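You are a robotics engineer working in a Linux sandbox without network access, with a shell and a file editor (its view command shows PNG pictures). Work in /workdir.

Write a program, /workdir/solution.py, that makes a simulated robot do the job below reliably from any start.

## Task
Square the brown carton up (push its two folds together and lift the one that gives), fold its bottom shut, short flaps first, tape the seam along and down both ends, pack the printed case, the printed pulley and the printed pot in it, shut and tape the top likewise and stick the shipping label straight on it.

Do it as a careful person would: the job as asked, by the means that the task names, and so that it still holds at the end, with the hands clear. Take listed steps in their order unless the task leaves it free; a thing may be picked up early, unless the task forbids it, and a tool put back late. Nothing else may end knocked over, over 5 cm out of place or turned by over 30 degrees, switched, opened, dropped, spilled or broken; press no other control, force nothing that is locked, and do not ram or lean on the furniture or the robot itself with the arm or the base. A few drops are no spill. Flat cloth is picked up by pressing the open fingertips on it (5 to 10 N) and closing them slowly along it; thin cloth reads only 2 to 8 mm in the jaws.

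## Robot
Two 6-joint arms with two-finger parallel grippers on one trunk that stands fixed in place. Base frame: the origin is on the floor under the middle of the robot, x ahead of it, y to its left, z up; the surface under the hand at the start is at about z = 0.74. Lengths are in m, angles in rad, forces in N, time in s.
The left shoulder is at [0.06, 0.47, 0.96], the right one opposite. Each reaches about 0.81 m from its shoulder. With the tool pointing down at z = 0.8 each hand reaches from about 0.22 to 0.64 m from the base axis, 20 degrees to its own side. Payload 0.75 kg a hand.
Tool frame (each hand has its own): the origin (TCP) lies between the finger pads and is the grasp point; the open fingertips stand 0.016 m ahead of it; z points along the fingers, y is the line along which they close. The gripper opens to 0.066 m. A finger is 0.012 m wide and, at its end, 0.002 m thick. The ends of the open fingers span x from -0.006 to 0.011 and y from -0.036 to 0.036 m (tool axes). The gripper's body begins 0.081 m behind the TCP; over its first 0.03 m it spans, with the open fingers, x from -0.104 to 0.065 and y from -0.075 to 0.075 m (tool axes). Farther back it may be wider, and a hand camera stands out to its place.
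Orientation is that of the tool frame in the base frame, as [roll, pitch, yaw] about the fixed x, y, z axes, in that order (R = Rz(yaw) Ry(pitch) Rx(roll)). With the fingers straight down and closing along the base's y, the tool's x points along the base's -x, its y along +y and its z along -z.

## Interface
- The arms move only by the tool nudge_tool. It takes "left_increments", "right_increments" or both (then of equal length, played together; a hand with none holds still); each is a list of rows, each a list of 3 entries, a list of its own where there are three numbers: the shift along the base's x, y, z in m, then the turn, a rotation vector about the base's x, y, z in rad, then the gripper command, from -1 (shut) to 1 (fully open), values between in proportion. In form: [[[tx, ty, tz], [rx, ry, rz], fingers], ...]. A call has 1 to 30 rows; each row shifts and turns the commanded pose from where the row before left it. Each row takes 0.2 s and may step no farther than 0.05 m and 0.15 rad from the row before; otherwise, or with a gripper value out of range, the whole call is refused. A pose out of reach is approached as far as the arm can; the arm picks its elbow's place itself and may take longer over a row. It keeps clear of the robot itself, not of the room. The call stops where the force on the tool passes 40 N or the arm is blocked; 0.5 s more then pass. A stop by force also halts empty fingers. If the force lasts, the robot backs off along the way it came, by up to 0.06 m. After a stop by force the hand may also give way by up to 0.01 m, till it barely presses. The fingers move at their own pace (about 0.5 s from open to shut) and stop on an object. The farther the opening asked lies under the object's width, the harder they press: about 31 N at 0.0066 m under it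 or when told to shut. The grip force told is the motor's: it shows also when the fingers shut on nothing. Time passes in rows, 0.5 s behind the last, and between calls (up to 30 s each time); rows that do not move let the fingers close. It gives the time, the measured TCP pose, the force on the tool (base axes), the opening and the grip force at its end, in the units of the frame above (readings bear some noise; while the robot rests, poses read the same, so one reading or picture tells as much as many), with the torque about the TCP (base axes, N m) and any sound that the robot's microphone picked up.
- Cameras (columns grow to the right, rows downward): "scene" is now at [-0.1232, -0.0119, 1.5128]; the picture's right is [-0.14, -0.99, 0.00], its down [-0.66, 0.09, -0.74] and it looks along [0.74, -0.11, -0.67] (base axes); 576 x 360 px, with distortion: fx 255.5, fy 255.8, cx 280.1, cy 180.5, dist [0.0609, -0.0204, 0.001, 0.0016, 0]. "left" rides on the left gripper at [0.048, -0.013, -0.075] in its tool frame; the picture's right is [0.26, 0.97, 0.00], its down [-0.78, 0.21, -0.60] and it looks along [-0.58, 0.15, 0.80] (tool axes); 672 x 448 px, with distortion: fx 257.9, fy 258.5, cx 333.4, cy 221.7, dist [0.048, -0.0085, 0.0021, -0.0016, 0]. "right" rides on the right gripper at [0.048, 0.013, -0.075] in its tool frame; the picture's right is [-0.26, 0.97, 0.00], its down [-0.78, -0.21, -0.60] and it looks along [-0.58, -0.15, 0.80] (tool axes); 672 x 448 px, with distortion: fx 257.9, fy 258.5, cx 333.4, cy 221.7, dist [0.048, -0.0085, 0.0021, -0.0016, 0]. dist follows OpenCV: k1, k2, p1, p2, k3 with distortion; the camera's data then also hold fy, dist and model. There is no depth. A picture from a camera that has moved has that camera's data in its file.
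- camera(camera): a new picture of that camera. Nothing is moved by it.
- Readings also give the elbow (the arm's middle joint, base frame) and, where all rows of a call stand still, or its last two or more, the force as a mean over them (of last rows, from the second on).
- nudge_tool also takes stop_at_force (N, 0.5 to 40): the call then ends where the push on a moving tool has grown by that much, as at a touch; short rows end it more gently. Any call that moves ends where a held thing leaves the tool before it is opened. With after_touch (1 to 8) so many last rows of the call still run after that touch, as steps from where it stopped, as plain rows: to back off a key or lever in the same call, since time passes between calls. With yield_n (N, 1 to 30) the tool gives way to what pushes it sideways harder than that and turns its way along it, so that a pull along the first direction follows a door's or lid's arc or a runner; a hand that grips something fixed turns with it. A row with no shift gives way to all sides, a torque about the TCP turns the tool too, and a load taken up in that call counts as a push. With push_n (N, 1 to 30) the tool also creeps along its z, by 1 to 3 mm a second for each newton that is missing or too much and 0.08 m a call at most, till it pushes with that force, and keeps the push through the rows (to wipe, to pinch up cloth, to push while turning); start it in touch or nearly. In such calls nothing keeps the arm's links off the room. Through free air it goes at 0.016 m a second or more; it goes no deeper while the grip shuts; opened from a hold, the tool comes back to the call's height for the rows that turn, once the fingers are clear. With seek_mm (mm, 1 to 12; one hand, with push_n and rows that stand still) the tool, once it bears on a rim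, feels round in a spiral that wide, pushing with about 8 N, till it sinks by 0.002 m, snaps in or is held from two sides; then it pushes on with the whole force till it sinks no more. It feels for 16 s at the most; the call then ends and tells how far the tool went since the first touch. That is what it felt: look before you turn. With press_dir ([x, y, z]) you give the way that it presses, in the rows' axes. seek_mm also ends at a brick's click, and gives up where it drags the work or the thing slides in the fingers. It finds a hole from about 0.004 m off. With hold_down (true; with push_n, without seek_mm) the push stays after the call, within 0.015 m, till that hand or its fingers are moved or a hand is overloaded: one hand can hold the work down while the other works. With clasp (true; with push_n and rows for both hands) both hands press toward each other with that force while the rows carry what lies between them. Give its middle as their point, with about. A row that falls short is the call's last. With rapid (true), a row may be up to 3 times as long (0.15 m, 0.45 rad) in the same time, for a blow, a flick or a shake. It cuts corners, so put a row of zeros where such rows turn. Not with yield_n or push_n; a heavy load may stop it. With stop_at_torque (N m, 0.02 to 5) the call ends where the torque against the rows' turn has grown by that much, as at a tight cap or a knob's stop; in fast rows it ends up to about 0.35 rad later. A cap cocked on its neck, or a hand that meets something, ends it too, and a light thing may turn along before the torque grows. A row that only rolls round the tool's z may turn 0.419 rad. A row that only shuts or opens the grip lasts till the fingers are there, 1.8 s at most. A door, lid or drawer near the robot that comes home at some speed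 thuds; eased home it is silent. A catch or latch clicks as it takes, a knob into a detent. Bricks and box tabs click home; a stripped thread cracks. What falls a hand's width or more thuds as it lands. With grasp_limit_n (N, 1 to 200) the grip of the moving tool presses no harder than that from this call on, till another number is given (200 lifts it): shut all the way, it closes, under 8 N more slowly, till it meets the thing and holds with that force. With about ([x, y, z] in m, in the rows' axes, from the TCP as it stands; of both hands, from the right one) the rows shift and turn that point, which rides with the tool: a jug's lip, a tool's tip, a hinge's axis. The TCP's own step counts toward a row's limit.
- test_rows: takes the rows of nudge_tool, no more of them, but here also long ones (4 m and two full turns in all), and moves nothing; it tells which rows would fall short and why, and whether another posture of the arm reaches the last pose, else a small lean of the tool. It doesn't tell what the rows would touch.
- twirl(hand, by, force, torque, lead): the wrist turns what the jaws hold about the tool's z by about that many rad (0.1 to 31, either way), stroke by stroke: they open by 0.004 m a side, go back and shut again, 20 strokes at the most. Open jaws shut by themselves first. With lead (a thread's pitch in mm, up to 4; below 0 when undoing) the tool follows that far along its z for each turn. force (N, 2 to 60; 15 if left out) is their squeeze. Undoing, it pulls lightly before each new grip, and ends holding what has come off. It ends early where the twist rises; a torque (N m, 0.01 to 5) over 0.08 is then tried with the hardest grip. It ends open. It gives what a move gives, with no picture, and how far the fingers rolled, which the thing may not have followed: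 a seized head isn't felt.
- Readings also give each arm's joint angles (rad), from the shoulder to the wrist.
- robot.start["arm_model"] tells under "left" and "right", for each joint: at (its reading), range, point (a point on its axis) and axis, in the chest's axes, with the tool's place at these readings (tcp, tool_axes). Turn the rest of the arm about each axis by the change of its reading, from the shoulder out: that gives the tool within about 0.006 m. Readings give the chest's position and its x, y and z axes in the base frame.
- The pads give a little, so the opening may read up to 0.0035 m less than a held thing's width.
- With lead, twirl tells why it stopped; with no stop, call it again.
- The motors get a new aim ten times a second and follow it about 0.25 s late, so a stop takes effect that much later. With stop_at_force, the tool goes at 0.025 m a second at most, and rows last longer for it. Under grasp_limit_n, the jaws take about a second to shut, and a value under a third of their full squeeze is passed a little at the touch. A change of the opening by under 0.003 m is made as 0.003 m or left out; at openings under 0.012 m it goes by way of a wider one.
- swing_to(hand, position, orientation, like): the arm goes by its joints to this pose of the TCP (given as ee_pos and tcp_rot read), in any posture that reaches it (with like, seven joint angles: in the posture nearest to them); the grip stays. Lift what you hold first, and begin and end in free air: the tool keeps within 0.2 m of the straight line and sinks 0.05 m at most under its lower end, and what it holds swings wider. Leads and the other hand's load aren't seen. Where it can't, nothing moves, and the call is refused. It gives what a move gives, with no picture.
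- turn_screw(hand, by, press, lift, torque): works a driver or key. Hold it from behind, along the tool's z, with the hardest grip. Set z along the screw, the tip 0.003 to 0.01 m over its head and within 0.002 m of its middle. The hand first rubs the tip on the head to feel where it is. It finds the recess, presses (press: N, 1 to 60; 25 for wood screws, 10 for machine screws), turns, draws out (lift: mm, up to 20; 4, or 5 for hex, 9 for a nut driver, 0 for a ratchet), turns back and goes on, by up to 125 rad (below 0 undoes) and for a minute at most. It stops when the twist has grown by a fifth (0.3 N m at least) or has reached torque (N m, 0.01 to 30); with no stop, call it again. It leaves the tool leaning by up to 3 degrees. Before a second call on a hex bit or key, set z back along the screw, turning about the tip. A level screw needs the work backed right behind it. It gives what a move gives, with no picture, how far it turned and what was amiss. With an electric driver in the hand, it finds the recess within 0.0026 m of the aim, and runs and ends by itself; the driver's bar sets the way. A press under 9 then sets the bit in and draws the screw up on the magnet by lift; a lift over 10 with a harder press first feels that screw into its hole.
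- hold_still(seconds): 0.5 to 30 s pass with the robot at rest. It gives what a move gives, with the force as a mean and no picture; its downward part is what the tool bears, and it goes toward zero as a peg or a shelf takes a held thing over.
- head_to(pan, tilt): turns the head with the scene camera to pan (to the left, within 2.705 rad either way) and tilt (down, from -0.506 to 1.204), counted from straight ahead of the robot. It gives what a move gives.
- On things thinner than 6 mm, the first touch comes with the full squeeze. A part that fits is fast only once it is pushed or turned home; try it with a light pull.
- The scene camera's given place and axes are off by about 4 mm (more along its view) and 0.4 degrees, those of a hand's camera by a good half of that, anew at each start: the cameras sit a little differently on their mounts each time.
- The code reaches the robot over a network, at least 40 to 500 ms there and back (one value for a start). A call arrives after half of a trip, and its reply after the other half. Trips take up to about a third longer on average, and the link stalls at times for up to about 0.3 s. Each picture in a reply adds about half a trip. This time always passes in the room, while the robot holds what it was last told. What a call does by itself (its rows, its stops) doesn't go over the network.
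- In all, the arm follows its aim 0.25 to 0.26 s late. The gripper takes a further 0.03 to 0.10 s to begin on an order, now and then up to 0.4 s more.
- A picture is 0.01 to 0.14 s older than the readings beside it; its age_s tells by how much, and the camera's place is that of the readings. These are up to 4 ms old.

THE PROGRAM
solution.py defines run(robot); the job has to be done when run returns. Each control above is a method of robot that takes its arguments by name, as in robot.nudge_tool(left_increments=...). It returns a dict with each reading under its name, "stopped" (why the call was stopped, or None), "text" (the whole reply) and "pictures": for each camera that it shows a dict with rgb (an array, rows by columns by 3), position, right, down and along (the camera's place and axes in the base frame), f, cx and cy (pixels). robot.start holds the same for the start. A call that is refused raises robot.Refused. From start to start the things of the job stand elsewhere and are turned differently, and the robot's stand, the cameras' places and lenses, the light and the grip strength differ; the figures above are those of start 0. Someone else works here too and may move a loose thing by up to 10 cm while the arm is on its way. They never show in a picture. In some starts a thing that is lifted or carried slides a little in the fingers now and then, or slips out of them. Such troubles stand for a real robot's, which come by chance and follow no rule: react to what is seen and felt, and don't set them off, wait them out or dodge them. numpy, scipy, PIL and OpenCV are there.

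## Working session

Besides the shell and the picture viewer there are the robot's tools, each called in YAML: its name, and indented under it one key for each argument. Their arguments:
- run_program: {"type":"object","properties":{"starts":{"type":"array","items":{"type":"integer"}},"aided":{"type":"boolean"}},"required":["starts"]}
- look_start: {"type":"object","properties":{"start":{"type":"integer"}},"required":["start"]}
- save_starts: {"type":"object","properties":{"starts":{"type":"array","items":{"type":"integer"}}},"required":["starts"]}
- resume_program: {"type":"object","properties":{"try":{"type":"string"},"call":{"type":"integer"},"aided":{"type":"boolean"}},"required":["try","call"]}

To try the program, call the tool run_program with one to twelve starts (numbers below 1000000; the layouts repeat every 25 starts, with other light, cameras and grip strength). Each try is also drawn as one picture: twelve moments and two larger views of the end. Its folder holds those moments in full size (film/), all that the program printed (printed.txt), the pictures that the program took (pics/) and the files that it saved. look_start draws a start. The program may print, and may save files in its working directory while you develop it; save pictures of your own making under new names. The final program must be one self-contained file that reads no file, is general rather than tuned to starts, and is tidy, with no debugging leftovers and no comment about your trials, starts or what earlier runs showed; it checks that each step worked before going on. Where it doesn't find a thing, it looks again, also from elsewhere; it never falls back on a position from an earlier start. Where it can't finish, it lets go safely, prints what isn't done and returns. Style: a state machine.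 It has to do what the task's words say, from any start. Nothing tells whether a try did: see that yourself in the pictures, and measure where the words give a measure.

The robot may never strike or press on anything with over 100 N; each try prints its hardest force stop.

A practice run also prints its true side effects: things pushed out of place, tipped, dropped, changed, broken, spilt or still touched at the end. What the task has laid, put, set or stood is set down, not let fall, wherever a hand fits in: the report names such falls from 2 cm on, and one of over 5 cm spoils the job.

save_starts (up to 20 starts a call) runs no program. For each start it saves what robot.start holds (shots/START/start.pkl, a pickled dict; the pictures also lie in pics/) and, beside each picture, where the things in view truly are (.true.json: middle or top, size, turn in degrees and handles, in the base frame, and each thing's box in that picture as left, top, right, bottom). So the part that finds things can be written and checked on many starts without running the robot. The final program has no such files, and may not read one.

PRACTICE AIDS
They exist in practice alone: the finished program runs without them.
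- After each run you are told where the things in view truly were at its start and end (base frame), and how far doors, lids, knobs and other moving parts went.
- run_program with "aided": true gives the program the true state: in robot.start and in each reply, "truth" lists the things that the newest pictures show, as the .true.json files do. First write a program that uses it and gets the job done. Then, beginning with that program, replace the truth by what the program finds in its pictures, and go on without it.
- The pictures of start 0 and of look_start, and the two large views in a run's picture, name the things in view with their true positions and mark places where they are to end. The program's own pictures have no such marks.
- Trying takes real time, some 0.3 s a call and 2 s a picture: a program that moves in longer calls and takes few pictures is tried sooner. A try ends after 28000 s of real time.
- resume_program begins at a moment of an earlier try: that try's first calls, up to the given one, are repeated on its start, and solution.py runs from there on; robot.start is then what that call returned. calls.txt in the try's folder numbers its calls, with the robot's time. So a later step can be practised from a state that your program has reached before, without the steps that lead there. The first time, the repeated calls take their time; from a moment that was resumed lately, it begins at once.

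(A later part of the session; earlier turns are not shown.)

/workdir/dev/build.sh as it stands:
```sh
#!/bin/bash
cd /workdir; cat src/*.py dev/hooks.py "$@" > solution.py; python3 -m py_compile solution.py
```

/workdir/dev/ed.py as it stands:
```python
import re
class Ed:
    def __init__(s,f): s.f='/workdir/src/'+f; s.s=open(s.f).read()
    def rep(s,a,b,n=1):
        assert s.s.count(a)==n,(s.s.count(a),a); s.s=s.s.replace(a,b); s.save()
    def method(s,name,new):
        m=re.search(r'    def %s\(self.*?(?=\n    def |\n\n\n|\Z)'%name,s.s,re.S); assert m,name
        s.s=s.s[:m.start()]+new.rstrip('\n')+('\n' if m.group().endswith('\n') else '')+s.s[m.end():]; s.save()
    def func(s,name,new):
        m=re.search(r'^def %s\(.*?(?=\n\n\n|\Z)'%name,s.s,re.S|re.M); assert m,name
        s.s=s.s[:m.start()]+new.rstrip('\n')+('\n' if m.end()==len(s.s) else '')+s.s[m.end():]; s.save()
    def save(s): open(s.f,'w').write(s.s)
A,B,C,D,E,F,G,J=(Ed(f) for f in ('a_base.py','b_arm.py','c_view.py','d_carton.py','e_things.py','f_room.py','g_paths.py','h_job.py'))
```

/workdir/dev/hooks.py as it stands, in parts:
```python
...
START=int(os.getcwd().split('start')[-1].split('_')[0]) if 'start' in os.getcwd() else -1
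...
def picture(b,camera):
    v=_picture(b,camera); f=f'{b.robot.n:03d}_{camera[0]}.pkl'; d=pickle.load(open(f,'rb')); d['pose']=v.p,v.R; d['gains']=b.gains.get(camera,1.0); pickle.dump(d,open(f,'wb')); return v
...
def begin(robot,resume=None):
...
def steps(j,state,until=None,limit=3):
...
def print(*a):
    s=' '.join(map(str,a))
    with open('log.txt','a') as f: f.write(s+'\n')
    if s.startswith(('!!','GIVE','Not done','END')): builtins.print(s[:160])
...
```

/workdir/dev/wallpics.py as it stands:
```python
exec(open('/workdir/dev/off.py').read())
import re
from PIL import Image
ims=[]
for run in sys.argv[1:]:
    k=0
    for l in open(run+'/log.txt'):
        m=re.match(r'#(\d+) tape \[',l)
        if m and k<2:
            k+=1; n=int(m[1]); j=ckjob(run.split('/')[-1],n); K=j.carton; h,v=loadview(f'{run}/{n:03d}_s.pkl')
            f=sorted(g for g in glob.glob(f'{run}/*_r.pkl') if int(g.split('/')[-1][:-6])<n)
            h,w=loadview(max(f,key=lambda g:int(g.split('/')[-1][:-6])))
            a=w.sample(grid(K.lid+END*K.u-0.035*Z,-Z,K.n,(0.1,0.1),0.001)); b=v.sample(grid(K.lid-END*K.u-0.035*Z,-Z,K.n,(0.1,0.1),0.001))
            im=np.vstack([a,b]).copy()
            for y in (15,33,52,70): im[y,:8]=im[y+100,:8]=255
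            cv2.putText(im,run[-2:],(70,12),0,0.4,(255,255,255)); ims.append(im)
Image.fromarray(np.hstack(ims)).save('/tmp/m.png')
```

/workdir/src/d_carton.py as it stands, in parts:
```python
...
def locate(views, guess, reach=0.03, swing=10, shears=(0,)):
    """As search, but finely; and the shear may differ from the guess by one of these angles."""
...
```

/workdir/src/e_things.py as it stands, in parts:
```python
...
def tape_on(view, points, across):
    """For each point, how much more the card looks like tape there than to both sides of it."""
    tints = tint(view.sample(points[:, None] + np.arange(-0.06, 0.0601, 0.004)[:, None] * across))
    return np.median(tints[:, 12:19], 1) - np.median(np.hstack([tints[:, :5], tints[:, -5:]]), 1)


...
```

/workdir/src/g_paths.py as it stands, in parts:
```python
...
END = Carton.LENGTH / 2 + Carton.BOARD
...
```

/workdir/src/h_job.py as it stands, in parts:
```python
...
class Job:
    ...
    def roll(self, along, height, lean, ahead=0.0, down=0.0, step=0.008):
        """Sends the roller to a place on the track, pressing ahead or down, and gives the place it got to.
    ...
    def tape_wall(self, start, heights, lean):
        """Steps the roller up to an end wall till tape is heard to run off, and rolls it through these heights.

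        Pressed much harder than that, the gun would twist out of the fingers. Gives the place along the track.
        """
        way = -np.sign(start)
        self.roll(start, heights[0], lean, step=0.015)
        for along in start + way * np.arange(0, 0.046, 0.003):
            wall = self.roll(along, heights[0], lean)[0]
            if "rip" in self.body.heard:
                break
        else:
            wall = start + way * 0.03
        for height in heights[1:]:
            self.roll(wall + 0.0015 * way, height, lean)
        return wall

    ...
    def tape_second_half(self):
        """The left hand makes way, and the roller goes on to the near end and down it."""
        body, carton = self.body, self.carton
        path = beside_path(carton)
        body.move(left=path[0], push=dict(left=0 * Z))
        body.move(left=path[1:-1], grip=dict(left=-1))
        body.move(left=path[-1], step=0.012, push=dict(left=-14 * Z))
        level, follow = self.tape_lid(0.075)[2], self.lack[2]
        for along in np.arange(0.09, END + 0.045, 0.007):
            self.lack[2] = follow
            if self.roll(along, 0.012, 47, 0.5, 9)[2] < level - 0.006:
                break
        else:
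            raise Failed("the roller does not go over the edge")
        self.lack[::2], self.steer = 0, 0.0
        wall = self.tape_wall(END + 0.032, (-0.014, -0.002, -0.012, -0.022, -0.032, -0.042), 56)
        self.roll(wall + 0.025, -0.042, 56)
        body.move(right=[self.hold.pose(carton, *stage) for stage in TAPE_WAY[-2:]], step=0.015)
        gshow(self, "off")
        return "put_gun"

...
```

```bash
cd /workdir && cat src/g_paths.py
```

```text
# ---------------------------------------------------------------- paths of the hands

def side(hand):
    return 1 if hand == "left" else -1


def from_shoulder(hand, point):
    return unit((point - vec(0.06, 0.47 * side(hand), 0)) * LEVEL)


def looking(place, target, roll):
    """Tool pose that puts the hand's camera at a place, with a point in the free part of its picture."""
    R = axes(target - place, -heading(roll)) @ about_y(rad(16))
    return place - R @ vec(0.048, 0, -0.075), R


def surveying(hand, place, target, roll):
    mirror = vec(1, side(hand), 1)
    return looking(mirror * place, mirror * (*target, TABLE), roll * side(hand))


def drag_paths(stops, height=0.0):
    """Shut fingertips on the flat or the sealed carton, as it goes through these places."""
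    paths = {}
    for h in HANDS:
        points = [(c.lid - 0.003 * Z if c.up else c.foot + 0.012 * Z) - 0.09 * side(h) * c.u + height * Z
                  for c in stops]
        paths[h] = [tip_at(p, tilted(from_shoulder(h, p), np.clip(250 * (norm(
            (p - vec(0.06, 0.47 * side(h), 0)) * LEVEL) - 0.47), 12, 45))) for p in points]
    return paths


def opened(carton, slide, shear=90):
    """The lying carton at a stage of its opening. It slides to the right, which makes room on its left."""
    along = [slide * np.interp(s, (20, 80), (0, 1)) + 0.075 * np.cos(rad(s)) for s in (carton.shear, shear)]
    return carton.but(place=carton.centre + (along[1] - along[0]) * carton.u, shear=shear)


def fold_poses(carton, slide, shear, gap=0.0, lift=0.0):
    """Open fingers at the two folds of the opening carton, so far off them and over them.

    The flat carton gives only if it is pushed at the height of its creases. Later the right fingers'
    sides bear on their fold from above, so that they can go on alone once the walls stand upright.
    """
    u, a = carton.u, rad(shear)
    left_fold = opened(carton, slide, shear).foot - (0.11 + 0.075 * np.cos(a)) * u
    right_fold = left_fold + (0.22 + 0.15 * np.cos(a) + 0.002 * np.sin(a)) * u + (0.0027 + 0.153 * np.sin(a)) * Z
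    lean = np.interp(shear, (45, 85), (20, 44))
    depth = np.interp(shear, (25, 45, 85), (0, 0.008, 0.014))
    return {"left": tip_at(left_fold - gap * u + (lift + 0.01 * np.sin(rad(lean))) * Z,
                           tilted(u, lean), vec(-0.001, 0, 0.016)),
            "right": tip_at(right_fold + gap * u + lift * Z, tilted(-u, np.interp(shear, (20, 45, 85), (24, 5, -12))),
                            vec(-0.001 - 0.21 * depth, 0, 0.016 - depth))}


def stand_frames(tube, goal):
    """Middle and axes of the carton while it is lifted and turned bottom up."""
    frames = []
    for angle, height in ((0, 0.0785), (16, 0.135), (35, 0.18), (60, 0.18), (92, 0.16), (92, 0.12)):
        f = np.clip((angle - 16) / 74, 0, 1)
        frames.append((tube.foot + (goal.foot - tube.foot) * f + height * Z,
                       about_z(wrap(goal.yaw - tube.yaw) * f) @ turn(tube.u, -rad(angle)) @ tube.R))
    return frames


def stand_path(tube, goal):
    """The left hand takes the upper bottom flap of the lying carton, and stands the carton up by it."""
    a = rad(50)
    held = axes(vec(np.sin(a), np.cos(a), 0), vec(np.cos(a), -np.sin(a), 0))
    grasp = vec(0.075 * np.cos(rad(tube.shear)), -0.098, 0.075 * np.sin(rad(tube.shear)) + 0.002)
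    path = [tip_at(middle + R @ grasp, R @ held, vec(0.004, 0, 0.008)) for middle, R in stand_frames(tube, goal)]
    path[0] = tip_at(tube.centre + tube.R @ grasp, path[1][1], vec(0.004, 0, 0.008))
    back = -0.075 * tube.R @ held[:, 2]
    return [shifted(path[0], back + 0.08 * Z), shifted(path[0], back + 0.012 * Z)] + path


def short_flap_paths(carton):
    """The inner fingertip of each open hand bends a short flap in, until the hand straddles flap and wall."""
    hinge, paths = carton.centre + Carton.SHORT_HINGE * Z, {h: [] for h in HANDS}
    for h, (inward, height) in itertools.product(HANDS, (
            (-0.035, 0.1), (-0.025, 0.062), (0, 0.06), (0.026, 0.048), (0.04, 0.025), (0.042, 0), (0.035, -0.03))):
        out, late = -side(h) * carton.u, np.interp(inward, (-0.025, 0.026), (0, 1))
        lean = -0.21 * out + 0.1 * carton.n if h == "left" else -0.21 * late * out + (0.45 - 0.21 * late) * carton.n
        R = axes(lean - Z, carton.n)
        inner = vec(0.004, -0.034 * np.sign(R[:, 1] @ out), 0.016)
        paths[h].append(tip_at(hinge + (0.11 - inward) * out + height * Z, R, inner))
    return paths


def over_lid(carton, way, lean, *places):
    """Poses with the fingertips at places along the lid, across it and over it.

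    The tool leans toward a direction that is counted from the carton's length.
    """
    R = tilted(heading(carton.yaw + rad(way)), lean)
    return [tip_at(carton.lid + np.array(place) @ np.array([carton.u, carton.n, Z]), R) for place in places]


def long_flap_paths(carton):
    """The right hand backs the carton up while the left folds the far flap; then the right folds the near
    one, and the left takes over both with open fingers."""
    return [("right", over_lid(carton, 90, 38, (-0.02, -0.12, 0.11), (-0.02, -0.12, 0.026), (-0.02, -0.083, 0.026))),
            ("left", over_lid(carton, -18, 40, (-0.04, 0.125, 0.12), (-0.04, 0.125, 0.056), (-0.04, 0.048, 0.054),
                              (-0.04, 0.02, 0.042), (-0.04, 0.012, 0.026), (-0.04, 0.024, 0))),
            ("right", over_lid(carton, 90, 38, (-0.02, -0.115, 0.026), (0, -0.115, 0.06), (0, -0.058, 0.058),
                               (0, -0.032, 0.044), (0, -0.023, 0.026), (0, -0.03, 0),
                               (0, -0.03, 0.04), (0, -0.12, 0.1))),
            ("left", over_lid(carton, -18, 40, (-0.04, 0.038, 0.076))
             + over_lid(carton, 0, 35, (-0.09, 0.004, 0.076), (-0.09, 0.002, 0)))]


class Hold:
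    """How the tape gun sits in the right hand: its nose sinks as it is lifted."""
    GRASP = vec(-0.061, -0.016, -0.003)
    PIVOT = 52                                      # degrees; the more, the longer the handle lies between the pads
    WEIGHT, GIVE = 4.5, 0.13                        # N, and rad for each N m about the roll's axis

    def __init__(self, pivot=PIVOT, roller=None):
        self.pivot = pivot
        self.R = about_y(-rad(pivot)) * (1, -1, -1)
        self.middle = self.R @ (0.025 * X - self.GRASP)
        self.roller = self.R @ (ROLLER - self.GRASP) if roller is None else roller

    def pose(self, carton, place, lean, steer=0.0, force=np.zeros(3)):
        """The roller at a place on the carton's track, the handle leaning ahead.

        The pads give, so the hand turns farther than the gun when the roller presses.
        """
        G = about_z(-steer) @ axes(-carton.n, -Z * np.cos(rad(lean)) + carton.u * np.sin(rad(lean)))
        p, R = tip_at(carton.lid + carton.track @ place, G @ self.R.T, self.roller)
        torque = np.cross(R @ self.roller, force) + np.cross(R @ self.middle, self.WEIGHT * Z)
        return p, turn(carton.n, self.GIVE * torque @ carton.n) @ R


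def gun_path(gun, roll=0, pivot=Hold.PIVOT):
    """From over the lying gun down to its handle, and up again while its nose stays on the table.

    The wrist is near one end of its roll; `roll` tells which, if that is settled.
    """
    middle, yaw = gun
    grasp = middle + about_z(yaw) @ Hold.GRASP
    askew = wrap(yaw - bearing(from_shoulder("right", grasp)))
    roll = np.copysign(1, roll or askew)
    way = heading(yaw - askew + roll * max(roll * askew, rad(11)))
    R = axes(-Z, way)
    path = [(grasp + height * Z, R) for height in (0.13, 0.045, 0)]
    for angle in (pivot / 3, pivot * 2 / 3, *np.linspace(pivot, 70, 4)):
        a = rad(angle)
        path.append((grasp + (0.21 * np.sin(a) - 0.019) * Z,
                     turn(np.cross(Z, way), rad(max(0, angle - pivot))) @ R))
    return path + [shifted(path[-1], 0.04 * Z)]


def swung(first, last, way):
    """From one pose to another by a turn round the vertical, to the left (1) or to the right (-1).

    It rises first and travels late.
    """
    angle = way * (way * (bearing(last[1][:, 1]) - bearing(first[1][:, 1])) % (2 * np.pi))
    return [(first[0] + (last[0] - first[0]) * (f * f, f * f, min(1, 1.5 * f)),
             about_z(angle * f) @ between(first, (last[0], about_z(-angle) @ last[1]), f)[1])
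            for f in np.linspace(0, 1, 16)]


def clasping(middle, A, lean, gap=0.0):
    """Open fingertips of both hands on the long walls of the carton, whose axes are A.

    The tips hold only while they stand nearly square on the card.
    """
    poses = {}
    for h, roll in zip(HANDS, (163, 25)):
        out, line = side(h) * Y, about_y(rad(roll)) @ X
        z = np.cross(out, line) * np.sin(rad(lean)) - out * np.cos(rad(lean))
        poses[h] = tip_at(middle + A @ ((Carton.WIDTH / 2 + Carton.BOARD + gap) * out - 0.02 * Z),
                          A @ axes(z, np.cross(line, z)))
    return poses


def turning_frames(start, goal):
    """Middle and axes of the carton, and the hands' lean, while it is turned over in the air."""
    high = vec(0.385, -0.01, 0.98)
    stages = ([(start.centre + height * Z, start.yaw, 0, -12) for height in (0, 0.06)]
              + [(high, rad(-15), 45 * k, 4 * k - 8) for k in range(5)]
              + [(goal.centre + height * Z, goal.yaw, 180, 12) for height in (0.08, 0.015, -0.002)])
    return [(middle, about_z(yaw) @ about_y(-rad(angle)), lean) for middle, yaw, angle, lean in stages]


def turning_paths(start, goal):
    frames = turning_frames(start, goal)
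    (a, A, first), (b, B, last) = frames[0], frames[-1]
    poses = ([clasping(a + 0.1 * Z, A, first - 20, 0.025), clasping(a, A, first, 0.015)]
             + [clasping(*frame) for frame in frames]
             + [clasping(b + 0.005 * Z, B, last, 0.015), clasping(b + 0.13 * Z, B, last + 25, 0.03)])
    return {h: [pose[h] for pose in poses] for h in HANDS}


def holding(name, foot, way, lean, sign):
    """The left hand on a part whose foot is at a point. The pot is taken by its wall, to this side of it."""
    return tip_at(foot + (PART_SIZES[name][2] - 0.012) * Z, tilted(way, lean),
                  vec(0.004, 0.023 * sign * (name == "pot"), 0.006))


def picking_path(name, foot, way, lean, sign):
    return [holding(name, foot + height * Z - back * way, way, lean, sign)
            for height, back in ((0.19, 0.03), (0.09, 0.02), (0.04, 0.005), (0, 0))]


OPENING = {"case": 1, "pulley": 1, "pot": -0.05}
GRASPED = {"case": (0.045, 0.056), "pulley": (0.044, 0.055), "pot": (0.002, 0.012)}
# Places along and across the carton, near its middle, where the short flaps do not sweep.
SLOTS = {"case": (0, 0.03), "pulley": (-0.028, -0.035), "pot": (0.028, -0.035)}


def packing_path(carton, name, sign):
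    """The gripper is too broad to go in upright: it leans, and sets the part down by the wall it points at."""
    along, across = SLOTS[name] * vec(1, sign)
    path = []
    for f, height, roll in ((0.2, 0.21, 16), (0.6, 0.17, 10), (1, 0.11, 0), (1, 0.017, 0)):
        p, R = holding(name, carton.foot + f * (along * carton.u + across * carton.n) + height * Z,
                       np.sign(across) * carton.n, 25, sign)
        path.append((p, turn(carton.n, -rad(roll)) @ R))
    return path


def towing_paths(stops):
    """The left hand pinches the left short flap of the standing carton, as that goes through these places."""
    return {"left": [tip_at(c.centre - 0.112 * c.u + (Carton.SHORT_HINGE + Carton.FLAP - 0.022) * Z,
                            tilted(c.up * c.rise, 10 if c.up > 0 else 24)) for c in stops]}


def beside_path(carton):
    """The left hand makes way for the tape gun, and holds the lid down next to the seam."""
    return (over_lid(carton, 0, 35, (-0.095, 0.002, 0.03), (-0.115, 0.05, 0.07), (-0.09, 0.12, 0.07))
            + over_lid(carton, -50, 50, (-0.01, 0.09, 0.04), (-0.01, 0.055, 0.025), (-0.01, 0.055, 0)))


def pinching(label, grasp, pitch, ahead=0.0, back=0.0, height=0.0):
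    """The right hand on the near end of a label that lies at (middle, bearing); or so far from there.

    grasp tells how many degrees askew the hand points, and to which side its camera stands.
    """
    (middle, yaw), (askew, roll) = label, grasp
    way, a = heading(yaw), rad(pitch)
    R = turn(way * np.sin(a) + Z * np.cos(a), rad(askew)) @ axes(way * np.cos(a) - Z * np.sin(a), roll * np.cross(Z, way))
    return tip_at(middle + (0.017 - LABEL_SIZE[0] / 2 + ahead) * way - back * R[:, 2] + height * Z, R)


LABEL_PLACE = vec(-0.008, -0.03, 0)       # on the right half of the lid, along the seam


def label_place(carton):
    return carton.lid + about_z(carton.yaw) @ LABEL_PLACE, carton.yaw


def peeling_path(label, grasp, pitch):
    return [pinching(label, grasp, pitch, *stage) for stage in (
        (0, 0.05, 0.12), (0, 0.05), (), (-0.03, 0, 0.02), (-0.05, 0, 0.07), (-0.05, 0, 0.17))]


def laying_path(place, grasp):
    """The hanging end lands first, and stays where it is while the hand sinks. Then the fingers draw out."""
    return [pinching(place, grasp, *stage) for stage in (
        (20, 0.012, 0, 0.13), (-3, 0, 0, 0.11), (18, 0.014, 0, 0.065), (18, 0.014, 0, 0.05), (22, 0.005, 0, 0.03),
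        (27, 0.001, 0, 0.014), (27, 0, 0.035, 0.008), (27, 0, 0.05, 0.12))]


def smoothing_path(carton):
    """The left fingertips come down on the label's far end, and stroke it down to and fro."""
    return over_lid(carton, -45, 52, *(LABEL_PLACE + np.array([
        (0, 0.14, 0.1), (0.03, 0, 0.04), (0.03, 0, 0), (0.03, 0.014, 0), (-0.036, 0.014, 0), (-0.036, -0.014, 0),
        (0.036, -0.014, 0), (0.036, -0.014, 0.03), (0, 0.14, 0.1)])))


END = Carton.LENGTH / 2 + Carton.BOARD
# The roller's way: its place on the track, and the lean of the gun.
TAPE_WAY = (((-0.15, 0, 0.035), 6), ((-0.15, 0, -0.045), -2), ((-0.125, 0, 0.02), -2), ((0.035, 0, 0.012), 8),
            ((0.08, 0, 0.012), 47), ((0.13, 0, 0.012), 47), ((0.15, 0, -0.045), 56), ((0.15, 0, 0.05), 28))


# ---------------------------------------------------------------- plans
# A plan gives the points of the room that a piece of work takes up, and its (hand, path) pairs.

def shape(*cartons):
    return np.vstack([carton.edges(0.04)[0] for carton in cartons])


def opening(carton, slide):
    shears = [carton.shear] + [s for s in (20, 45, 65, 85, 110, 135) if s > carton.shear]
    stages = [(carton.shear, 0.025, 0.09), (carton.shear, 0.025)] + [(s,) for s in shears]
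    poses = [fold_poses(carton, slide, *stage) for stage in stages]
    tube = opened(carton, slide)
    return (shape(*(opened(carton, slide, shear) for shear in shears)),
            [("left", [pose["left"] for pose in poses[:-2]]), ("right", [pose["right"] for pose in poses]),
             ("left", stand_path(tube, tube)[:4])])


def closing(carton, _):
    roller = carton.lid + np.array([(a, b, -0.068) for a in (-0.16, 0.14, 0.17) for b in (-0.035, 0.035)]) @ (
        np.array([carton.u, carton.n, Z]))
    moves = [("right", [Hold().pose(carton, *stage) for stage in TAPE_WAY]), ("left", beside_path(carton))]
    moves += list(short_flap_paths(carton).items()) + long_flap_paths(carton)
    return np.vstack([shape(carton), roller]), moves + (clasp(carton, _)[1] if carton.up < 0 else [])


def clasp(carton, _):
    paths = turning_paths(carton, carton)
    return shape(carton), [(h, paths[h][:4] if carton.up < 0 else paths[h][-5:]) for h in HANDS]


def packing(carton, sign):
    return shape(carton), [("left", packing_path(carton, name, sign)) for name in SLOTS]


def labelling(carton, grasp):
    return shape(carton), [("right", laying_path(label_place(carton), grasp)), ("left", smoothing_path(carton))]
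```

```bash
cd /workdir && OMP_NUM_THREADS=1 python3 dev/wallpics.py runs/117_start17 runs/117_start19 runs/117_start20 runs/117_start21 runs/117_start22 runs/117_start18 && python3 -c "
from PIL import Image
im=Image.open('/tmp/m.png'); print(im.size); im.resize((int(im.width*1.3),int(im.height*1.3))).save('/tmp/m.png')"
```

```text
(1200, 200)
```

View /tmp/m.png

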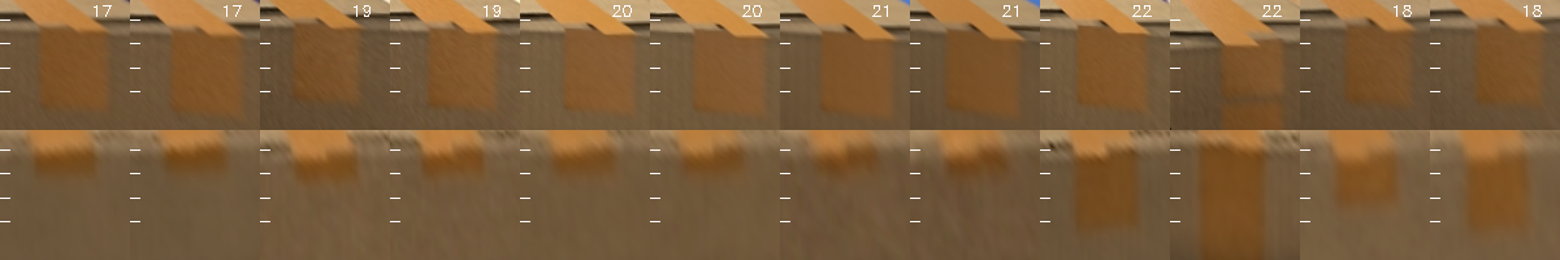

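```bash
cd /workdir && cat src/b_arm.py
```

```text
# ---------------------------------------------------------------- arms

class Arm:
    """Kinematics of one arm, and the allowance that its soft, sticky joints need.

    Joint angles are counted about +z, +y, +y, +z, +y, +z of the upright arm.
    """
    JOINTS = [0, 1, 3, 4, 5, 6]
    FRICTION = vec(0.0033, 0.017, 0.008, 0.0038, 0.0055, 0.004)     # rad that a joint trails
    SAG = vec(0, 0.045, 0.015, 0.05, 0.02, 0)                       # rad for each metre of lever
    GIVE = vec(0.008, 0.004, 0.0045, 0.024, 0.014, 0.06)            # rad for each N m

    def __init__(self, name, model, chest):
        self.name = name
        mirror = np.sign(model["axis"][0][2])
        self.signs = vec(mirror, 1, 1, mirror, 1, mirror)
        self.limits = np.sort(np.array(model["range"])[self.JOINTS] * self.signs[:, None])
        points = np.array(model["point"])[self.JOINTS] + chest
        self.shoulder = points[1]
        upper = points[2] - points[1]
        self.upper = norm(upper)
        self.crook = np.arctan2(norm(upper[:2]), upper[2]) - model["at"][1]
        self.fore = norm(points[4] - points[2])
        self.hand = norm(np.array(model["tcp"]) + chest - points[4])
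        self.goal = self.q = self.sent = None       # wanted joints, reached joints, commanded pose
        self.way = np.zeros(6)                      # last direction of each joint
        self.trim = np.zeros(6)
        self.offset = np.zeros(6)                   # true joints less read joints
        self.mount = np.zeros(6)                    # shift and turn of the hand's camera
        self.load = 0.0, TIP                        # weight carried, and its place in the tool's axes
        self.push, self.point = np.zeros(3), TIP    # force to bring to bear, and where
        self.grip = 1.0
        self.astray = False                         # whether a stop has left the commanded pose in doubt

    def chain(self, q):
        """Tool pose, and the 6 x 6 Jacobian about the TCP."""
        base = about_z(q[0])
        elbow = self.shoulder + base @ about_y(q[1] + self.crook)[:, 2] * self.upper
        fore = base @ about_y(q[1] + q[2])
        wrist = elbow + fore[:, 2] * self.fore
        rolled = fore @ about_z(q[3])
        R = rolled @ about_y(q[4]) @ about_z(q[5])
        p = wrist + R[:, 2] * self.hand
        lines = np.array([Z, base[:, 1], base[:, 1], fore[:, 2], rolled[:, 1], R[:, 2]])
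        points = np.array([self.shoulder, self.shoulder, elbow, wrist, wrist, wrist])
        return (p, R), np.vstack([np.cross(lines, p - points).T, lines.T])

    def pose(self, q=None):
        return self.chain(self.goal if q is None else q)[0]

    def solve(self, pose, bend):
        """Joints for a pose, or an array of them, with the wrist bent to this side; or as near as they get."""
        p, R = pose
        x, y, z = np.moveaxis(p - R[..., 2] * self.hand - self.shoulder, -1, 0)
        cos = np.clip((x * x + y * y + z * z - self.upper ** 2 - self.fore ** 2) / (2 * self.upper * self.fore), -1, 0.96)
        elbow, pan = np.arccos(cos), np.arctan2(y, x)
        lift = np.arctan2(np.hypot(x, y), z) - np.arctan2(self.fore * np.sin(elbow), self.upper + self.fore * cos)
        c0, s0, c, s = (f(a)[..., None] for a in (pan, lift + elbow) for f in (np.cos, np.sin))
        ahead, aside = c0 * R[..., 0, :] + s0 * R[..., 1, :], c0 * R[..., 1, :] - s0 * R[..., 0, :]
        under, along = c * ahead - s * R[..., 2, :], s * ahead + c * R[..., 2, :]
        return np.stack([pan, lift - self.crook, elbow + self.crook,
                         np.arctan2(bend * aside[..., 2], bend * under[..., 2]),
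                         bend * np.arccos(np.clip(along[..., 2], -1, 1)),
                         np.arctan2(bend * along[..., 1], -bend * along[..., 0])], -1)

    def resting(self, bend=1):
        """Joints that hold the hand high up and out of the head's view."""
        q = self.solve((vec(0.33, 0.45 * np.sign(self.shoulder[1]), 1.16), tilted(X, 25)), 1)
        return q if bend > 0 else q + (0, 0.3, 0.6, 0, -1.85, 0)

    def follow(self, poses):
        """Joints along a dense path that begins where the arm is, and their margin."""
        poses = tuple(map(np.array, zip(*poses)))
        path = np.unwrap(np.vstack([self.goal, self.solve(poses, np.sign(self.goal[4]))]), axis=0)[1:]
        return path, self.margin(path, poses)

    def margin(self, path, poses):
        """Least distance of joints from their limits and from a straight wrist (rad), and from full stretch (dm)."""
        p, R = poses
        spare = self.upper + self.fore - 0.007 - norm(p - R[..., 2] * self.hand - self.shoulder, axis=-1)
        return np.minimum(np.minimum(path - self.limits[:, 0], self.limits[:, 1] - path).min(-1),
                          np.minimum(10 * spare, np.abs(path[..., 4]) - 0.1)).min(0)

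    def margins(self, poses, shifts=np.zeros((1, 3))):
        """The margins along a path for the two bends of the wrist, for each shift of the path."""
        p, R = map(np.array, zip(*densify(poses, 0.05, 0.2)))
        poses = p[:, None] + shifts, R[:, None]
        return np.array([self.margin(np.unwrap(self.solve(poses, bend), axis=0), poses) for bend in (1, -1)])

    def lose_track(self):
        """The robot has put the commanded pose about where the arm is."""
        self.sent, self.way, self.astray = self.pose(self.q - self.offset), np.zeros(6), True

    def camera(self, view, offset, mount):
        """Where the hand's camera was for a picture, given the errors of the joints and its mount."""
        (p0, R0), (p, R) = self.pose(view.joints), self.pose(view.joints + offset)
        return (p + R @ (R0.T @ (view.given[0] - p0) + mount[:3]),
                R @ spin(mount[3:]) @ R0.T @ view.given[1])

    def command(self, q, last):
        """The pose to command so that the arm, coming from `last`, gets to q."""
        self.way = np.clip(self.way + (q - last) / 0.003, -1, 1)
        (_, R), J = self.chain(q)
        torque = sum(np.r_[force, np.cross(R @ point, force)] @ J
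                     for force, point in ((self.load[0] * Z, self.load[1]), (self.push, self.point)))
        q = q + self.FRICTION * self.way + self.SAG * J[2] + self.GIVE * torque + self.trim
        return self.pose(np.clip(q - self.offset, self.limits[:, 0] + 0.005, self.limits[:, 1] - 0.005))


def densify(poses, step=0.03, angle=0.12):
    dense = [poses[0]]
    for a, b in zip(poses, poses[1:]):
        n = int(max(norm(b[0] - a[0]) / step, norm(rotvec(b[1] @ a[1].T)) / angle)) + 1
        dense += [between(a, b, (i + 1) / n) for i in range(n)]
    return dense


class Body:
    """Moves the two arms and keeps the newest readings."""

    def __init__(self, robot):
        self.robot = robot
        chest = np.array(robot.start["chest position"], float)
        self.arms = {h: Arm(h, robot.start["arm_model"][h], chest) for h in HANDS}
        self.heard = []
        self.gains = {}                             # colour balance of each camera
        self.head = None                            # corrected pose of the head's camera
        self.take(robot.start)
        for arm in self.arms.values():
            arm.goal, arm.sent = arm.q, arm.pose(arm.q)

    def take(self, reply):
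        self.reply = {k: v for k, v in reply.items() if k != "pictures"}
        for h, arm in self.arms.items():
            arm.q = np.array(reply[h + "_joint angles"])[Arm.JOINTS] * arm.signs + arm.offset
        for line in reply["text"].splitlines():
            if line.startswith("heard:"):
                self.heard += [word.strip() for word in line[6:].split(",")]

    def where(self, hand):
        return self.arms[hand].pose(self.arms[hand].q)

    def goal(self, hand):
        return self.arms[hand].pose()

    def lag(self, hand):
        """How far the fingertips stand off the place they were sent to."""
        (p, R), (p0, R0) = self.where(hand), self.goal(hand)
        return p + R @ TIP - p0 - R0 @ TIP

    def width(self, hand):
        return self.reply[hand + "_gripper_width"]

    def squeeze(self, hand):
        return self.reply[hand + "_grasp_force"]

    def force(self, hand):
        return np.array(self.reply[hand + "_ft_force"])

    def play(self, paths, grip=None, push=None, again=2, **options):
        """Runs joint paths, one row each 0.2 s. A shorter path waits at its end.

        Meanwhile the hands' pushes change evenly to those given.
        """
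        for h, value in (grip or {}).items():
            self.arms[h].grip = value
            paths.setdefault(h, [self.arms[h].goal])
        for h in push or {}:
            paths.setdefault(h, [self.arms[h].goal] * 4)
        count = max(len(path) for path in paths.values())
        paths = {h: np.array(path)[np.minimum(np.arange(count), len(path) - 1)] for h, path in paths.items()}
        rows = {h: [] for h in paths}
        for i in range(count):
            steps = {}
            for h, path in paths.items():
                arm = self.arms[h]
                arm.push = arm.push + ((push or {}).get(h, arm.push) - arm.push) / (count - i)
                aim = arm.command(path[i], arm.goal)
                steps[h] = aim[0] - arm.sent[0], rotvec(aim[1] @ arm.sent[1].T)
                arm.goal, arm.sent = path[i], aim
            n = int(max(max(norm(d) / 0.049, norm(a) / 0.148) for d, a in steps.values())) + 1
            for h, (d, a) in steps.items():
                rows[h] += [[(d / n).tolist(), (a / n).tolist(), float(self.arms[h].grip)]] * n
        short = set()
        for i in range(0, len(rows[h]), 30):
            self.take(self.robot.nudge_tool(**{h + "_increments": r[i:i + 30] for h, r in rows.items()}, **options))
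            if self.reply["stopped"]:
                return self.resume(paths, again)
            short |= {h for h in paths if h + " hand out of reach" in self.reply["text"]}
        for h in short:
            self.arms[h].lose_track()
            if norm(self.lag(h)) > 0.04:
                raise Failed("the %s arm falls short of its path" % h)

    def resume(self, paths, again):
        """After a stop. In a stretched arm mere friction can read as a large force; such an arm goes on slowly."""
        arms, why = self.arms, self.reply["stopped"]
        done = sum(norm(path - arms[h].q, axis=1) for h, path in paths.items()).argmin()
        rest = {h: [arm.q, *(paths[h][done:] if h in paths else [arm.goal])] for h, arm in arms.items()}
        push = {h: arm.push for h, arm in arms.items()}
        for arm in arms.values():
            arm.lose_track()
            arm.goal, arm.push = arm.q, np.zeros(3)
        if not again or not any(h + " hand" in why and "force" in why and arm.q[2] < 1.25 for h, arm in arms.items()):
            raise Failed("an arm was stopped: " + why)
        self.play({h: np.vstack([np.linspace(a, b, 4)[1:] for a, b in zip(path, path[1:])])
                   for h, path in rest.items()}, push=push, again=again - 1)

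    def move(self, left=None, right=None, step=0.03, angle=0.11, grip=None, push=None):
        """Straight lines through poses; the hands reach their nth poses together."""
        ways = {h: [w] if isinstance(w, tuple) else list(w)
                for h, w in zip(HANDS, (left, right)) if w is not None}
        last = {h: self.goal(h) for h in ways}
        dense = {h: [] for h in ways}
        for k in range(max(map(len, ways.values()), default=0)):
            aim = {h: w[min(k, len(w) - 1)] for h, w in ways.items()}
            n = int(max(max(norm(aim[h][0] - last[h][0]) / step,
                            norm(rotvec(aim[h][1] @ last[h][1].T)) / angle) for h in ways)) + 1
            for h in ways:
                dense[h] += [between(last[h], aim[h], (i + 1) / n) for i in range(n)]
            last = aim
        paths = {}
        for h in ways:
            paths[h], margin = self.arms[h].follow(dense[h])
            if margin < -0.2:
                raise Failed("the %s arm cannot follow its path" % h)
        self.play(paths, grip, push)

    def shift(self, hand, by, **options):
        self.move(**{hand: shifted(self.goal(hand), by)}, **options)

    def grip(self, squeeze=200, **values):
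        self.play({}, values, grasp_limit_n=squeeze)

    def press(self, **forces):
        self.play({}, push=forces)

    def settle(self, *hands, tolerance=0.002):
        """In free air: learns what the arms still lack, and makes it up."""
        for attempt in range(3):
            off = [h for h in hands if norm(self.lag(h)) > tolerance]
            if not off:
                return
            for h in off:
                arm = self.arms[h]
                error = arm.goal - arm.q
                wrong = np.abs(error) > 0.002
                # a joint that merely ran on at the end of a quick move tells nothing
                arm.trim = np.clip(arm.trim + 0.8 * error * wrong * ((error * arm.way > 0) | (attempt > 0)),
                                   -0.08, 0.08)
                arm.way = np.where(wrong, np.sign(error), arm.way)
            self.play({h: [self.arms[h].goal] for h in off})

    def touch(self, *hands, way=-Z, step=0.0025, most=0.025):
        """Steps on until the hands bear on something."""
        free = {h: self.lag(h) @ way for h in hands}
        for _ in range(int(most / step)):
            before = {h: self.lag(h) @ way for h in free}
            self.move(**{h: shifted(self.goal(h), step * way) for h in free})
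            now = {h: self.lag(h) @ way for h in free}
            free = {h: max(free[h], now[h]) for h in free
                    if (before[h] - now[h] < 0.6 * step or min(free[h], 0) - now[h] < 0.003)
                    and -self.force(h) @ way < 17}
            if not free:
                return
        raise Failed("nothing was felt where something should be")

    def swing(self, hand, q):
        """By the robot's own planner: the only way to bend the wrist to its other side, or to set the command."""
        arm = self.arms[hand]
        p, R = arm.pose(q - arm.offset)
        way = np.sign(q - arm.q)
        self.take(self.robot.swing_to(
            hand=hand, position=p.tolist(), orientation=Rotation.from_matrix(R).as_euler("xyz").tolist(),
            like=np.insert(q * arm.signs, 2, 0).tolist()))
        arm.goal, arm.sent, arm.way, arm.astray = q, (p, R), way, False
        if np.abs(arm.q - q).max() > 0.3:
            raise Failed("the %s arm did not reach its posture" % hand)

    def posture(self, hand, poses):
        """The joints at the first pose from which the whole path can be followed best."""
        arm = self.arms[hand]
        margin, bend = max(zip(arm.margins(poses)[:, 0], (1, -1)),
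                           key=lambda m: min(m[0], 0.2) + 0.1 * (m[1] * arm.goal[4] > 0 and m[0] > 0))
        if margin < -0.15:
            raise Failed("the %s arm cannot reach there" % hand)
        return arm.solve(poses[0], bend)

    def route(self, hand, q):
        """Joint path to q: the fingertips go straight while the wrist joints turn evenly."""
        arm = self.arms[hand]
        q0, p0, p1 = arm.goal, arm.pose()[0], arm.pose(q)[0]
        n = int(max(np.abs(q - q0)[3:].sum() / 0.2, np.abs(q - q0).max() / 0.11, norm(p1 - p0) / 0.04)) + 2
        path = []
        for f in np.arange(1, n + 1) / n:
            now = q0 + (q - q0) * f
            for _ in range(4):
                (p, _), J = arm.chain(now)
                J = J[:3, :3]
                now[:3] += J.T @ np.linalg.solve(J @ J.T + 1e-3 * np.eye(3), p0 + (p1 - p0) * f - p)
                now[2] = max(now[2], min(q0[2], q[2], 0.7))
            path.append(now)
        return path

    def go(self, grip=None, **targets):
        """Through free air to joint postures, or to the beginning of paths."""
        paths = {}
        for h, target in targets.items():
            q = target if isinstance(target, np.ndarray) else self.posture(
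                h, [target] if isinstance(target, tuple) else target)
            arm = self.arms[h]
            if q[4] * arm.goal[4] < 0:
                self.play({h: self.route(h, arm.resting(arm.goal[4]))})
                self.swing(h, arm.resting(q[4]))
            paths[h] = self.route(h, q)
        self.play(paths, grip)
        for h in targets:
            if self.arms[h].astray:
                self.swing(h, self.arms[h].goal)

    def rest(self, *hands):
        for h in hands or HANDS:
            self.arms[h].trim = np.zeros(6)
        self.go(**{h: self.arms[h].resting() for h in hands or HANDS})

    def picture(self, camera):
        view = View(self.robot.camera(camera=camera)["pictures"][camera], self.gains.get(camera, 1.0))
        if camera in HANDS:
            arm = self.arms[camera]
            view.joints = arm.q - arm.offset
            view.p, view.R = arm.camera(view, arm.offset, arm.mount)
        elif self.head is not None:
            view.p, view.R = self.head
        return view
```

```bash
cd /workdir && for s in 17 18 19 20 21 22; do grep -h "^==.*tape_second_half" runs/117_start$s/log.txt | tr '\n' ' '; echo; done; cat src/e_things.py | sed -n 95,177p
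```

```text
== #187 t=333 tape_second_half == #322 t=551 tape_second_half == #455 t=770 tape_second_half 
== #245 t=394 tape_second_half == #383 t=582 tape_second_half == #683 t=1050 tape_second_half 
== #185 t=339 tape_second_half == #316 t=554 tape_second_half == #450 t=771 tape_second_half 
== #175 t=279 tape_second_half == #308 t=476 tape_second_half == #444 t=676 tape_second_half 
== #188 t=322 tape_second_half == #318 t=518 tape_second_half == #451 t=720 tape_second_half 
== #185 t=295 tape_second_half == #459 t=734 tape_second_half 
    return max(found, key=lambda f: f[2])


def find_feeder(view):
    """The label on its feeder, by the dark rim round its held end. Its bearing points to that end."""
    def fit(mean, outside, x, y):
        rim = (np.abs(outside - 0.01) < 0.007) & (x > -0.02)
        sides = [mean(rim & side) for side in (y > 0.04, y < -0.04, x > 0.06)]
        return np.min(sides, 0) - mean(outside < -0.002)

    return best_oblong(view, (view.dark & view.raw.any(2)) - whiteness(view.rgb), vec(0.55, 0, FEEDER_TOP),
                       (0.2, 0.45), rad(np.arange(-90, 90, 4)), 0.003, fit)


def find_label(view, near, yaw, reach=0.02, swing=10, droop=0):
    """The white label near a place, by its outline."""
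    def fit(mean, outside, x, y):
        return mean(np.abs(outside + 0.002) < 0.002) - mean(np.abs(outside - 0.002) < 0.002)

    return best_oblong(view, whiteness(view.rgb), near, reach,
                       yaw + rad(np.arange(-swing, swing + 0.1, 1)), 0.001, fit,
                       turn(heading(yaw + np.pi / 2), rad(droop)))


def table_limits(view):
    """The x of the table's front edge, and of the white leaflet or wall behind the work."""
    points = grid(vec(0.55, 0, TABLE), X, Y, (0.8, 0.8), 0.004)
    rgb = view.sample(points).astype(np.float32)
    wood = (rgb[..., 0] > 1.2 * rgb[..., 2]) & (rgb[..., 0] > 130)
    white = ndimage.binary_opening(whiteness(rgb) > 0.5, np.ones((1, 30)))
    xs = points[:, 0, 0]
    return xs[(wood.mean(1) > 0.5).argmax()], xs[((white.any(1) & (xs > 0.6)) | (xs > 0.85)).argmax()]


def tint(rgb):
    """How far a colour leans from blue to red: tape more than card."""
    red, _, blue = np.moveaxis(rgb.astype(np.float32) + 4, -1, 0)
    return (red - blue) / (red + blue)


def amber(rgb):
    """1 for tape, 0 for card and for whatever is pale or dark."""
    return np.clip((tint(rgb) - 0.38) / 0.15, 0, 1) * (rgb[..., 1] > 0.4 * rgb[..., 0]) * (rgb[..., 0] > 36)


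def tape_on(view, points, across):
    """For each point, how much more the card looks like tape there than to both sides of it."""
    tints = tint(view.sample(points[:, None] + np.arange(-0.06, 0.0601, 0.004)[:, None] * across))
    return np.median(tints[:, 12:19], 1) - np.median(np.hstack([tints[:, :5], tints[:, -5:]]), 1)


def find_seam(view, carton):
    """The shut carton, put right sideways and in its bearing by the dark line between its flaps, or the tape on it."""
    along, step = np.arange(-0.11, 0.07, 0.003), 0.0005
    rgb = view.sample(carton.lid + along[:, None, None] * carton.u + step * np.arange(-120, 121)[:, None] * carton.n)
    shade = np.log(rgb.astype(np.float32).sum(2) + 20)
    line = np.clip(np.minimum(np.roll(shade, 6, 1), np.roll(shade, -6, 1)) - shade, 0, 0.4)
    tints = ndimage.uniform_filter1d(tint(rgb), 12, axis=1)
    strip = sum(np.clip(np.roll(tints, 40 * way, 1) - np.roll(tints, 53 * way, 1), 0, 0.1) for way in (1, -1))
    marks = line + strip
    score, aside, slope = max(
        (marks[np.arange(len(along)), np.rint(120 + (aside + slope * along) / step).astype(int)].mean(), aside, slope)
        for aside in np.arange(-0.02, 0.0201, step) for slope in np.arange(-0.14, 0.141, 0.005))
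    return carton.but(place=carton.centre + aside * carton.n, yaw=carton.yaw + slope), score


def find_roller(view, carton, near, reach):
    """Middle of the roller, seen from ahead, near a place; with `reach`, also at another height.

    Also gives the gun's lean to the left, from the place of the roll over it, and a score.
    """
    step, row = 0.001, 50
    points = grid(near + 0.06 * Z, Z, carton.n, (0.22, 0.16), step)
    plane = amber(view.sample(points)) * ~carton.hides(points[:, 80] - 0.004 * Z, view.p)[:, None]
    window = np.r_[np.full(6, -1 / 12), np.full(48, 1 / 48), np.full(6, -1 / 12)][None]
    strip = cv2.filter2D(plane, -1, window, borderType=cv2.BORDER_CONSTANT)
    middle = strip[row - 4:row + 25].mean(0).argmax()
    if reach:
        row = 22 + np.cumsum(plane[10:75, max(middle - 12, 0):middle + 12].mean(1) - 0.45).argmin()
        middle = strip[row - 4:row + 25].mean(0).argmax()
    roll = strip[row + 80:row + 130].mean(0).argmax()
    return (near + step * ((row - 50) * Z + (middle - 80.5) * carton.n), (roll - middle) * step / 0.106,
            strip[row - 4:row + 25, middle].mean())
```

```bash
cd /workdir && python3 - <<'E'
exec(open('/workdir/dev/ed.py').read())
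J.rep('''            self.roll(wall + 0.0015 * way, height, lean)''','''            self.roll(wall + 0.004 * way, height, lean)''')
J.rep('''(-0.014, -0.002, -0.012, -0.022, -0.032, -0.042), 56)
        self.roll(wall + 0.025, -0.042, 56)''','''(-0.014, -0.023, -0.032, -0.041, -0.049), 56)
        self.roll(wall + 0.025, -0.049, 56)''')
E
cat >> dev/hooks.py <<'E'
def wall_b(j):
    K=j.carton; v=j.body.picture('scene'); K2,s=locate([v],K,0.02,6)
    print('END wallB',(100*tape_on(v,K2.lid-END*K2.u-np.outer(np.arange(0.006,0.061,0.006),Z),K2.n)).round().astype(int))
E
cat > /tmp/x.py <<'E'
def run(robot):
    n={17:187,18:245,19:185,20:175,21:188,22:185}[START]
    j,st=begin(robot,(f'117_start{START}',n)); steps(j,st,'put_gun'); wall_b(j)
E
dev/build.sh /tmp/x.py
```

```text
(no output)
```

resume_program:
  try: "runs/117_start21"
  call: 188
  aided: true

```text
start 21: the program ran to its end; ended at 365 s after 29 calls; force stops 0; side effects: carton back bottom is still touched; pc gun is still touched; picture: runs/118_start21/film.png
truly, at the start (base frame, m): brown carton middle [0.435, -0.027, 0.742], turned -93.0 degrees; printed case middle [0.563, 0.261, 0.763], turned 80.0 degrees; brown carton inside top [0.39, -0.024, 0.818], turned -93.0 degrees; printed pulley middle [0.472, 0.287, 0.764], turned 74.0 degrees; printed pot middle [0.381, 0.314, 0.769], turned 74.0 degrees; shipping label middle [0.612, -0.233, 0.815], turned -101.0 degrees; brown carton back bottom flap middle [0.337, -0.171, 0.751], turned to 0.0 degrees (shut 90.0, open 0.0); brown carton front bottom flap middle [0.346, -0.021, 0.742], turned to 0.0 degrees (shut 90.0, open 0.0); brown carton back wall middle [0.426, -0.176, 0.751], turned to 178.0 degrees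 (shut 90.0, open 0.0); brown carton left bottom flap middle [0.352, 0.014, 0.748], turned to 0.0 degrees (shut 90.0, open 0.0); brown carton left wall middle [0.437, 0.009, 0.748], turned to 2.0 degrees (shut 90.0, open 0.0); brown carton back top flap middle [0.515, -0.182, 0.751], turned to 0.0 degrees (shut 90.0, open 0.0); brown carton front top flap middle [0.524, -0.032, 0.742], turned to 0.0 degrees (shut 90.0, open 0.0); brown carton left top flap middle [0.522, 0.003, 0.748], turned to 0.0 degrees (shut 90.0, open 0.0); parts board middle [0.472, 0.287, 0.744], turned 74.0 degrees; label feeder middle [0.638, -0.238, 0.777], turned -101.0 degrees
truly, at the end (base frame, m): brown carton middle [0.341, -0.114, 0.866], turned -31.0 degrees; printed case middle [0.563, 0.261, 0.763], turned 80.0 degrees; brown carton inside top [0.381, -0.048, 0.911], turned -31.0 degrees; printed pulley middle [0.472, 0.287, 0.764], turned 74.0 degrees; printed pot middle [0.381, 0.314, 0.769], turned 74.0 degrees; shipping label middle [0.612, -0.233, 0.815], turned -101.0 degrees; brown carton back bottom flap middle [0.406, -0.019, 0.917], turned to 90.4 degrees (shut 90.0, open 0.0); brown carton back wall middle [0.426, 0.014, 0.866], turned to 92.5 degrees (shut 90.0, open 0.0); brown carton left bottom flap middle [0.32, -0.013, 0.912], turned to 91.7 degrees (shut 90.0, open 0.0); red tape gun middle [0.234, 0.035, 1.117], turned -26.0 degrees; brown carton front bottom flap middle [0.361, -0.081, 0.917], turned to 90.3 degrees (shut 90.0, open 0.0); brown carton left wall middle [0.288, 0.009, 0.866], turned to 87.5 degrees (shut 90.0, open 0.0); brown carton left top flap middle [0.288, 0.008, 0.781], turned to 0.0 degrees (shut 90.0, open 0.0); brown carton front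 top flap middle [0.341, -0.113, 0.778], turned to 0.8 degrees (shut 90.0, open 0.0); parts board middle [0.472, 0.287, 0.744], turned 74.0 degrees; label feeder middle [0.638, -0.238, 0.777], turned -101.0 degrees
truly, parts that move: brown carton back bottom flap turns from 90 (shut) to 0 (open) degrees: 0 at the start, -7.9 to 90.4 on the way, 90.4 at the end; brown carton front bottom flap turns from 90 (shut) to 0 (open) degrees: 0 at the start, -6.5 to 90.4 on the way, 90.3 at the end; brown carton back wall turns from 90 (shut) to 0 (open) degrees: 178 at the start, 45 to 178 on the way, 92.5 at the end; brown carton left bottom flap turns from 90 (shut) to 0 (open) degrees: 0 at the start, 0 to 172 on the way, 91.7 at the end; brown carton left wall turns from 90 (shut) to 0 (open) degrees: 2 at the start, 2 to 135 on the way, 87.5 at the end; brown carton back top flap turns from 90 (shut) to 0 (open) degrees: 0 at the start, -0.2 to 4.5 on the way, 2.4 at the end; brown carton front top flap turns from 90 (shut) to 0 (open) degrees: 0 at the start, -1.3 to 3.6 on the way, 0.8 at the end; brown carton left top flap turns from 90 (shut) to 0 (open) degrees: 0 at the start, 0 to 0 on the way, 0 at the end
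END wallB [19 10  5  7  7 10  9 12 12 14]
```

resume_program:
  try: "runs/117_start18"
  call: 245
  aided: true

```text
start 18: the program ran to its end; ended at 440 s after 36 calls; force stops 1, the hardest at 41 N; side effects: carton back bottom is still touched; pc gun is still touched; picture: runs/119_start18/film.png
truly, at the start (base frame, m): brown carton middle [0.473, 0.035, 0.742], turned -98.0 degrees; printed case middle [0.451, 0.347, 0.763], turned -51.0 degrees; brown carton inside top [0.429, 0.041, 0.818], turned -98.0 degrees; printed pulley middle [0.53, 0.399, 0.764], turned -57.0 degrees; printed pot middle [0.61, 0.45, 0.769], turned -57.0 degrees; shipping label middle [0.616, -0.19, 0.815], turned -104.0 degrees; brown carton back bottom flap middle [0.363, -0.101, 0.751], turned to 0.0 degrees (shut 90.0, open 0.0); brown carton left bottom flap middle [0.394, 0.081, 0.748], turned to 0.0 degrees (shut 90.0, open 0.0); brown carton front bottom flap middle [0.385, 0.047, 0.742], turned to 0.0 degrees (shut 90.0, open 0.0); brown carton back wall middle [0.451, -0.114, 0.751], turned to 178.0 degrees (shut 90.0, open 0.0); brown carton left wall middle [0.478, 0.069, 0.748], turned to 2.0 degrees (shut 90.0, open 0.0); parts board middle [0.53, 0.399, 0.744], turned -57.0 degrees; brown carton back top flap middle [0.539, -0.126, 0.751], turned to 0.0 degrees (shut 90.0, open 0.0); brown carton left top flap middle [0.562, 0.057, 0.748], turned to 0.0 degrees (shut 90.0, open 0.0); brown carton front top flap middle [0.561, 0.022, 0.742], turned to 0.0 degrees (shut 90.0, open 0.0)
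truly, at the end (base frame, m): brown carton middle [0.337, -0.098, 0.866], turned -30.0 degrees; printed case middle [0.451, 0.347, 0.763], turned -51.0 degrees; brown carton inside top [0.376, -0.032, 0.911], turned -30.0 degrees; printed pulley middle [0.53, 0.399, 0.764], turned -57.0 degrees; printed pot middle [0.61, 0.45, 0.769], turned -57.0 degrees; shipping label middle [0.616, -0.19, 0.815], turned -104.0 degrees; brown carton back bottom flap middle [0.401, -0.002, 0.917], turned to 90.4 degrees (shut 90.0, open 0.0); brown carton back wall middle [0.42, 0.031, 0.866], turned to 92.5 degrees (shut 90.0, open 0.0); brown carton left bottom flap middle [0.314, 0.002, 0.911], turned to 93.0 degrees (shut 90.0, open 0.0); red tape gun middle [0.221, 0.046, 1.114], turned -39.0 degrees; brown carton front bottom flap middle [0.356, -0.065, 0.917], turned to 90.4 degrees (shut 90.0, open 0.0); brown carton left wall middle [0.282, 0.023, 0.866], turned to 87.5 degrees (shut 90.0, open 0.0); brown carton right wall middle [0.475, -0.09, 0.866], turned to 87.5 degrees (shut 90.0, open 0.0); brown carton left top flap middle [0.282, 0.023, 0.781], turned to 0.0 degrees (shut 90.0, open 0.0); brown carton front top flap middle [0.338, -0.097, 0.778], turned to 2.5 degrees (shut 90.0, open 0.0); label feeder middle [0.642, -0.196, 0.777], turned -104.0 degrees
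truly, parts that move: brown carton back bottom flap turns from 90 (shut) to 0 (open) degrees: 0 at the start, -12.5 to 90.4 on the way, 90.4 at the end; brown carton left bottom flap turns from 90 (shut) to 0 (open) degrees: 0 at the start, 0 to 172 on the way, 93 at the end; brown carton front bottom flap turns from 90 (shut) to 0 (open) degrees: 0 at the start, -13.1 to 90.5 on the way, 90.4 at the end; brown carton back wall turns from 90 (shut) to 0 (open) degrees: 178 at the start, 45 to 178 on the way, 92.5 at the end; brown carton left wall turns from 90 (shut) to 0 (open) degrees: 2 at the start, 2 to 135 on the way, 87.5 at the end; brown carton back top flap turns from 90 (shut) to 0 (open) degrees: 0 at the start, -0.2 to 8.9 on the way, 1.1 at the end; brown carton left top flap turns from 90 (shut) to 0 (open) degrees: 0 at the start, 0 to 0 on the way, 0 at the end; brown carton front top flap turns from 90 (shut) to 0 (open) degrees: 0 at the start, -4.6 to 4.2 on the way, 2.5 at the end
END wallB [14 10 10  9 10 12  8  5  5 -1]
```

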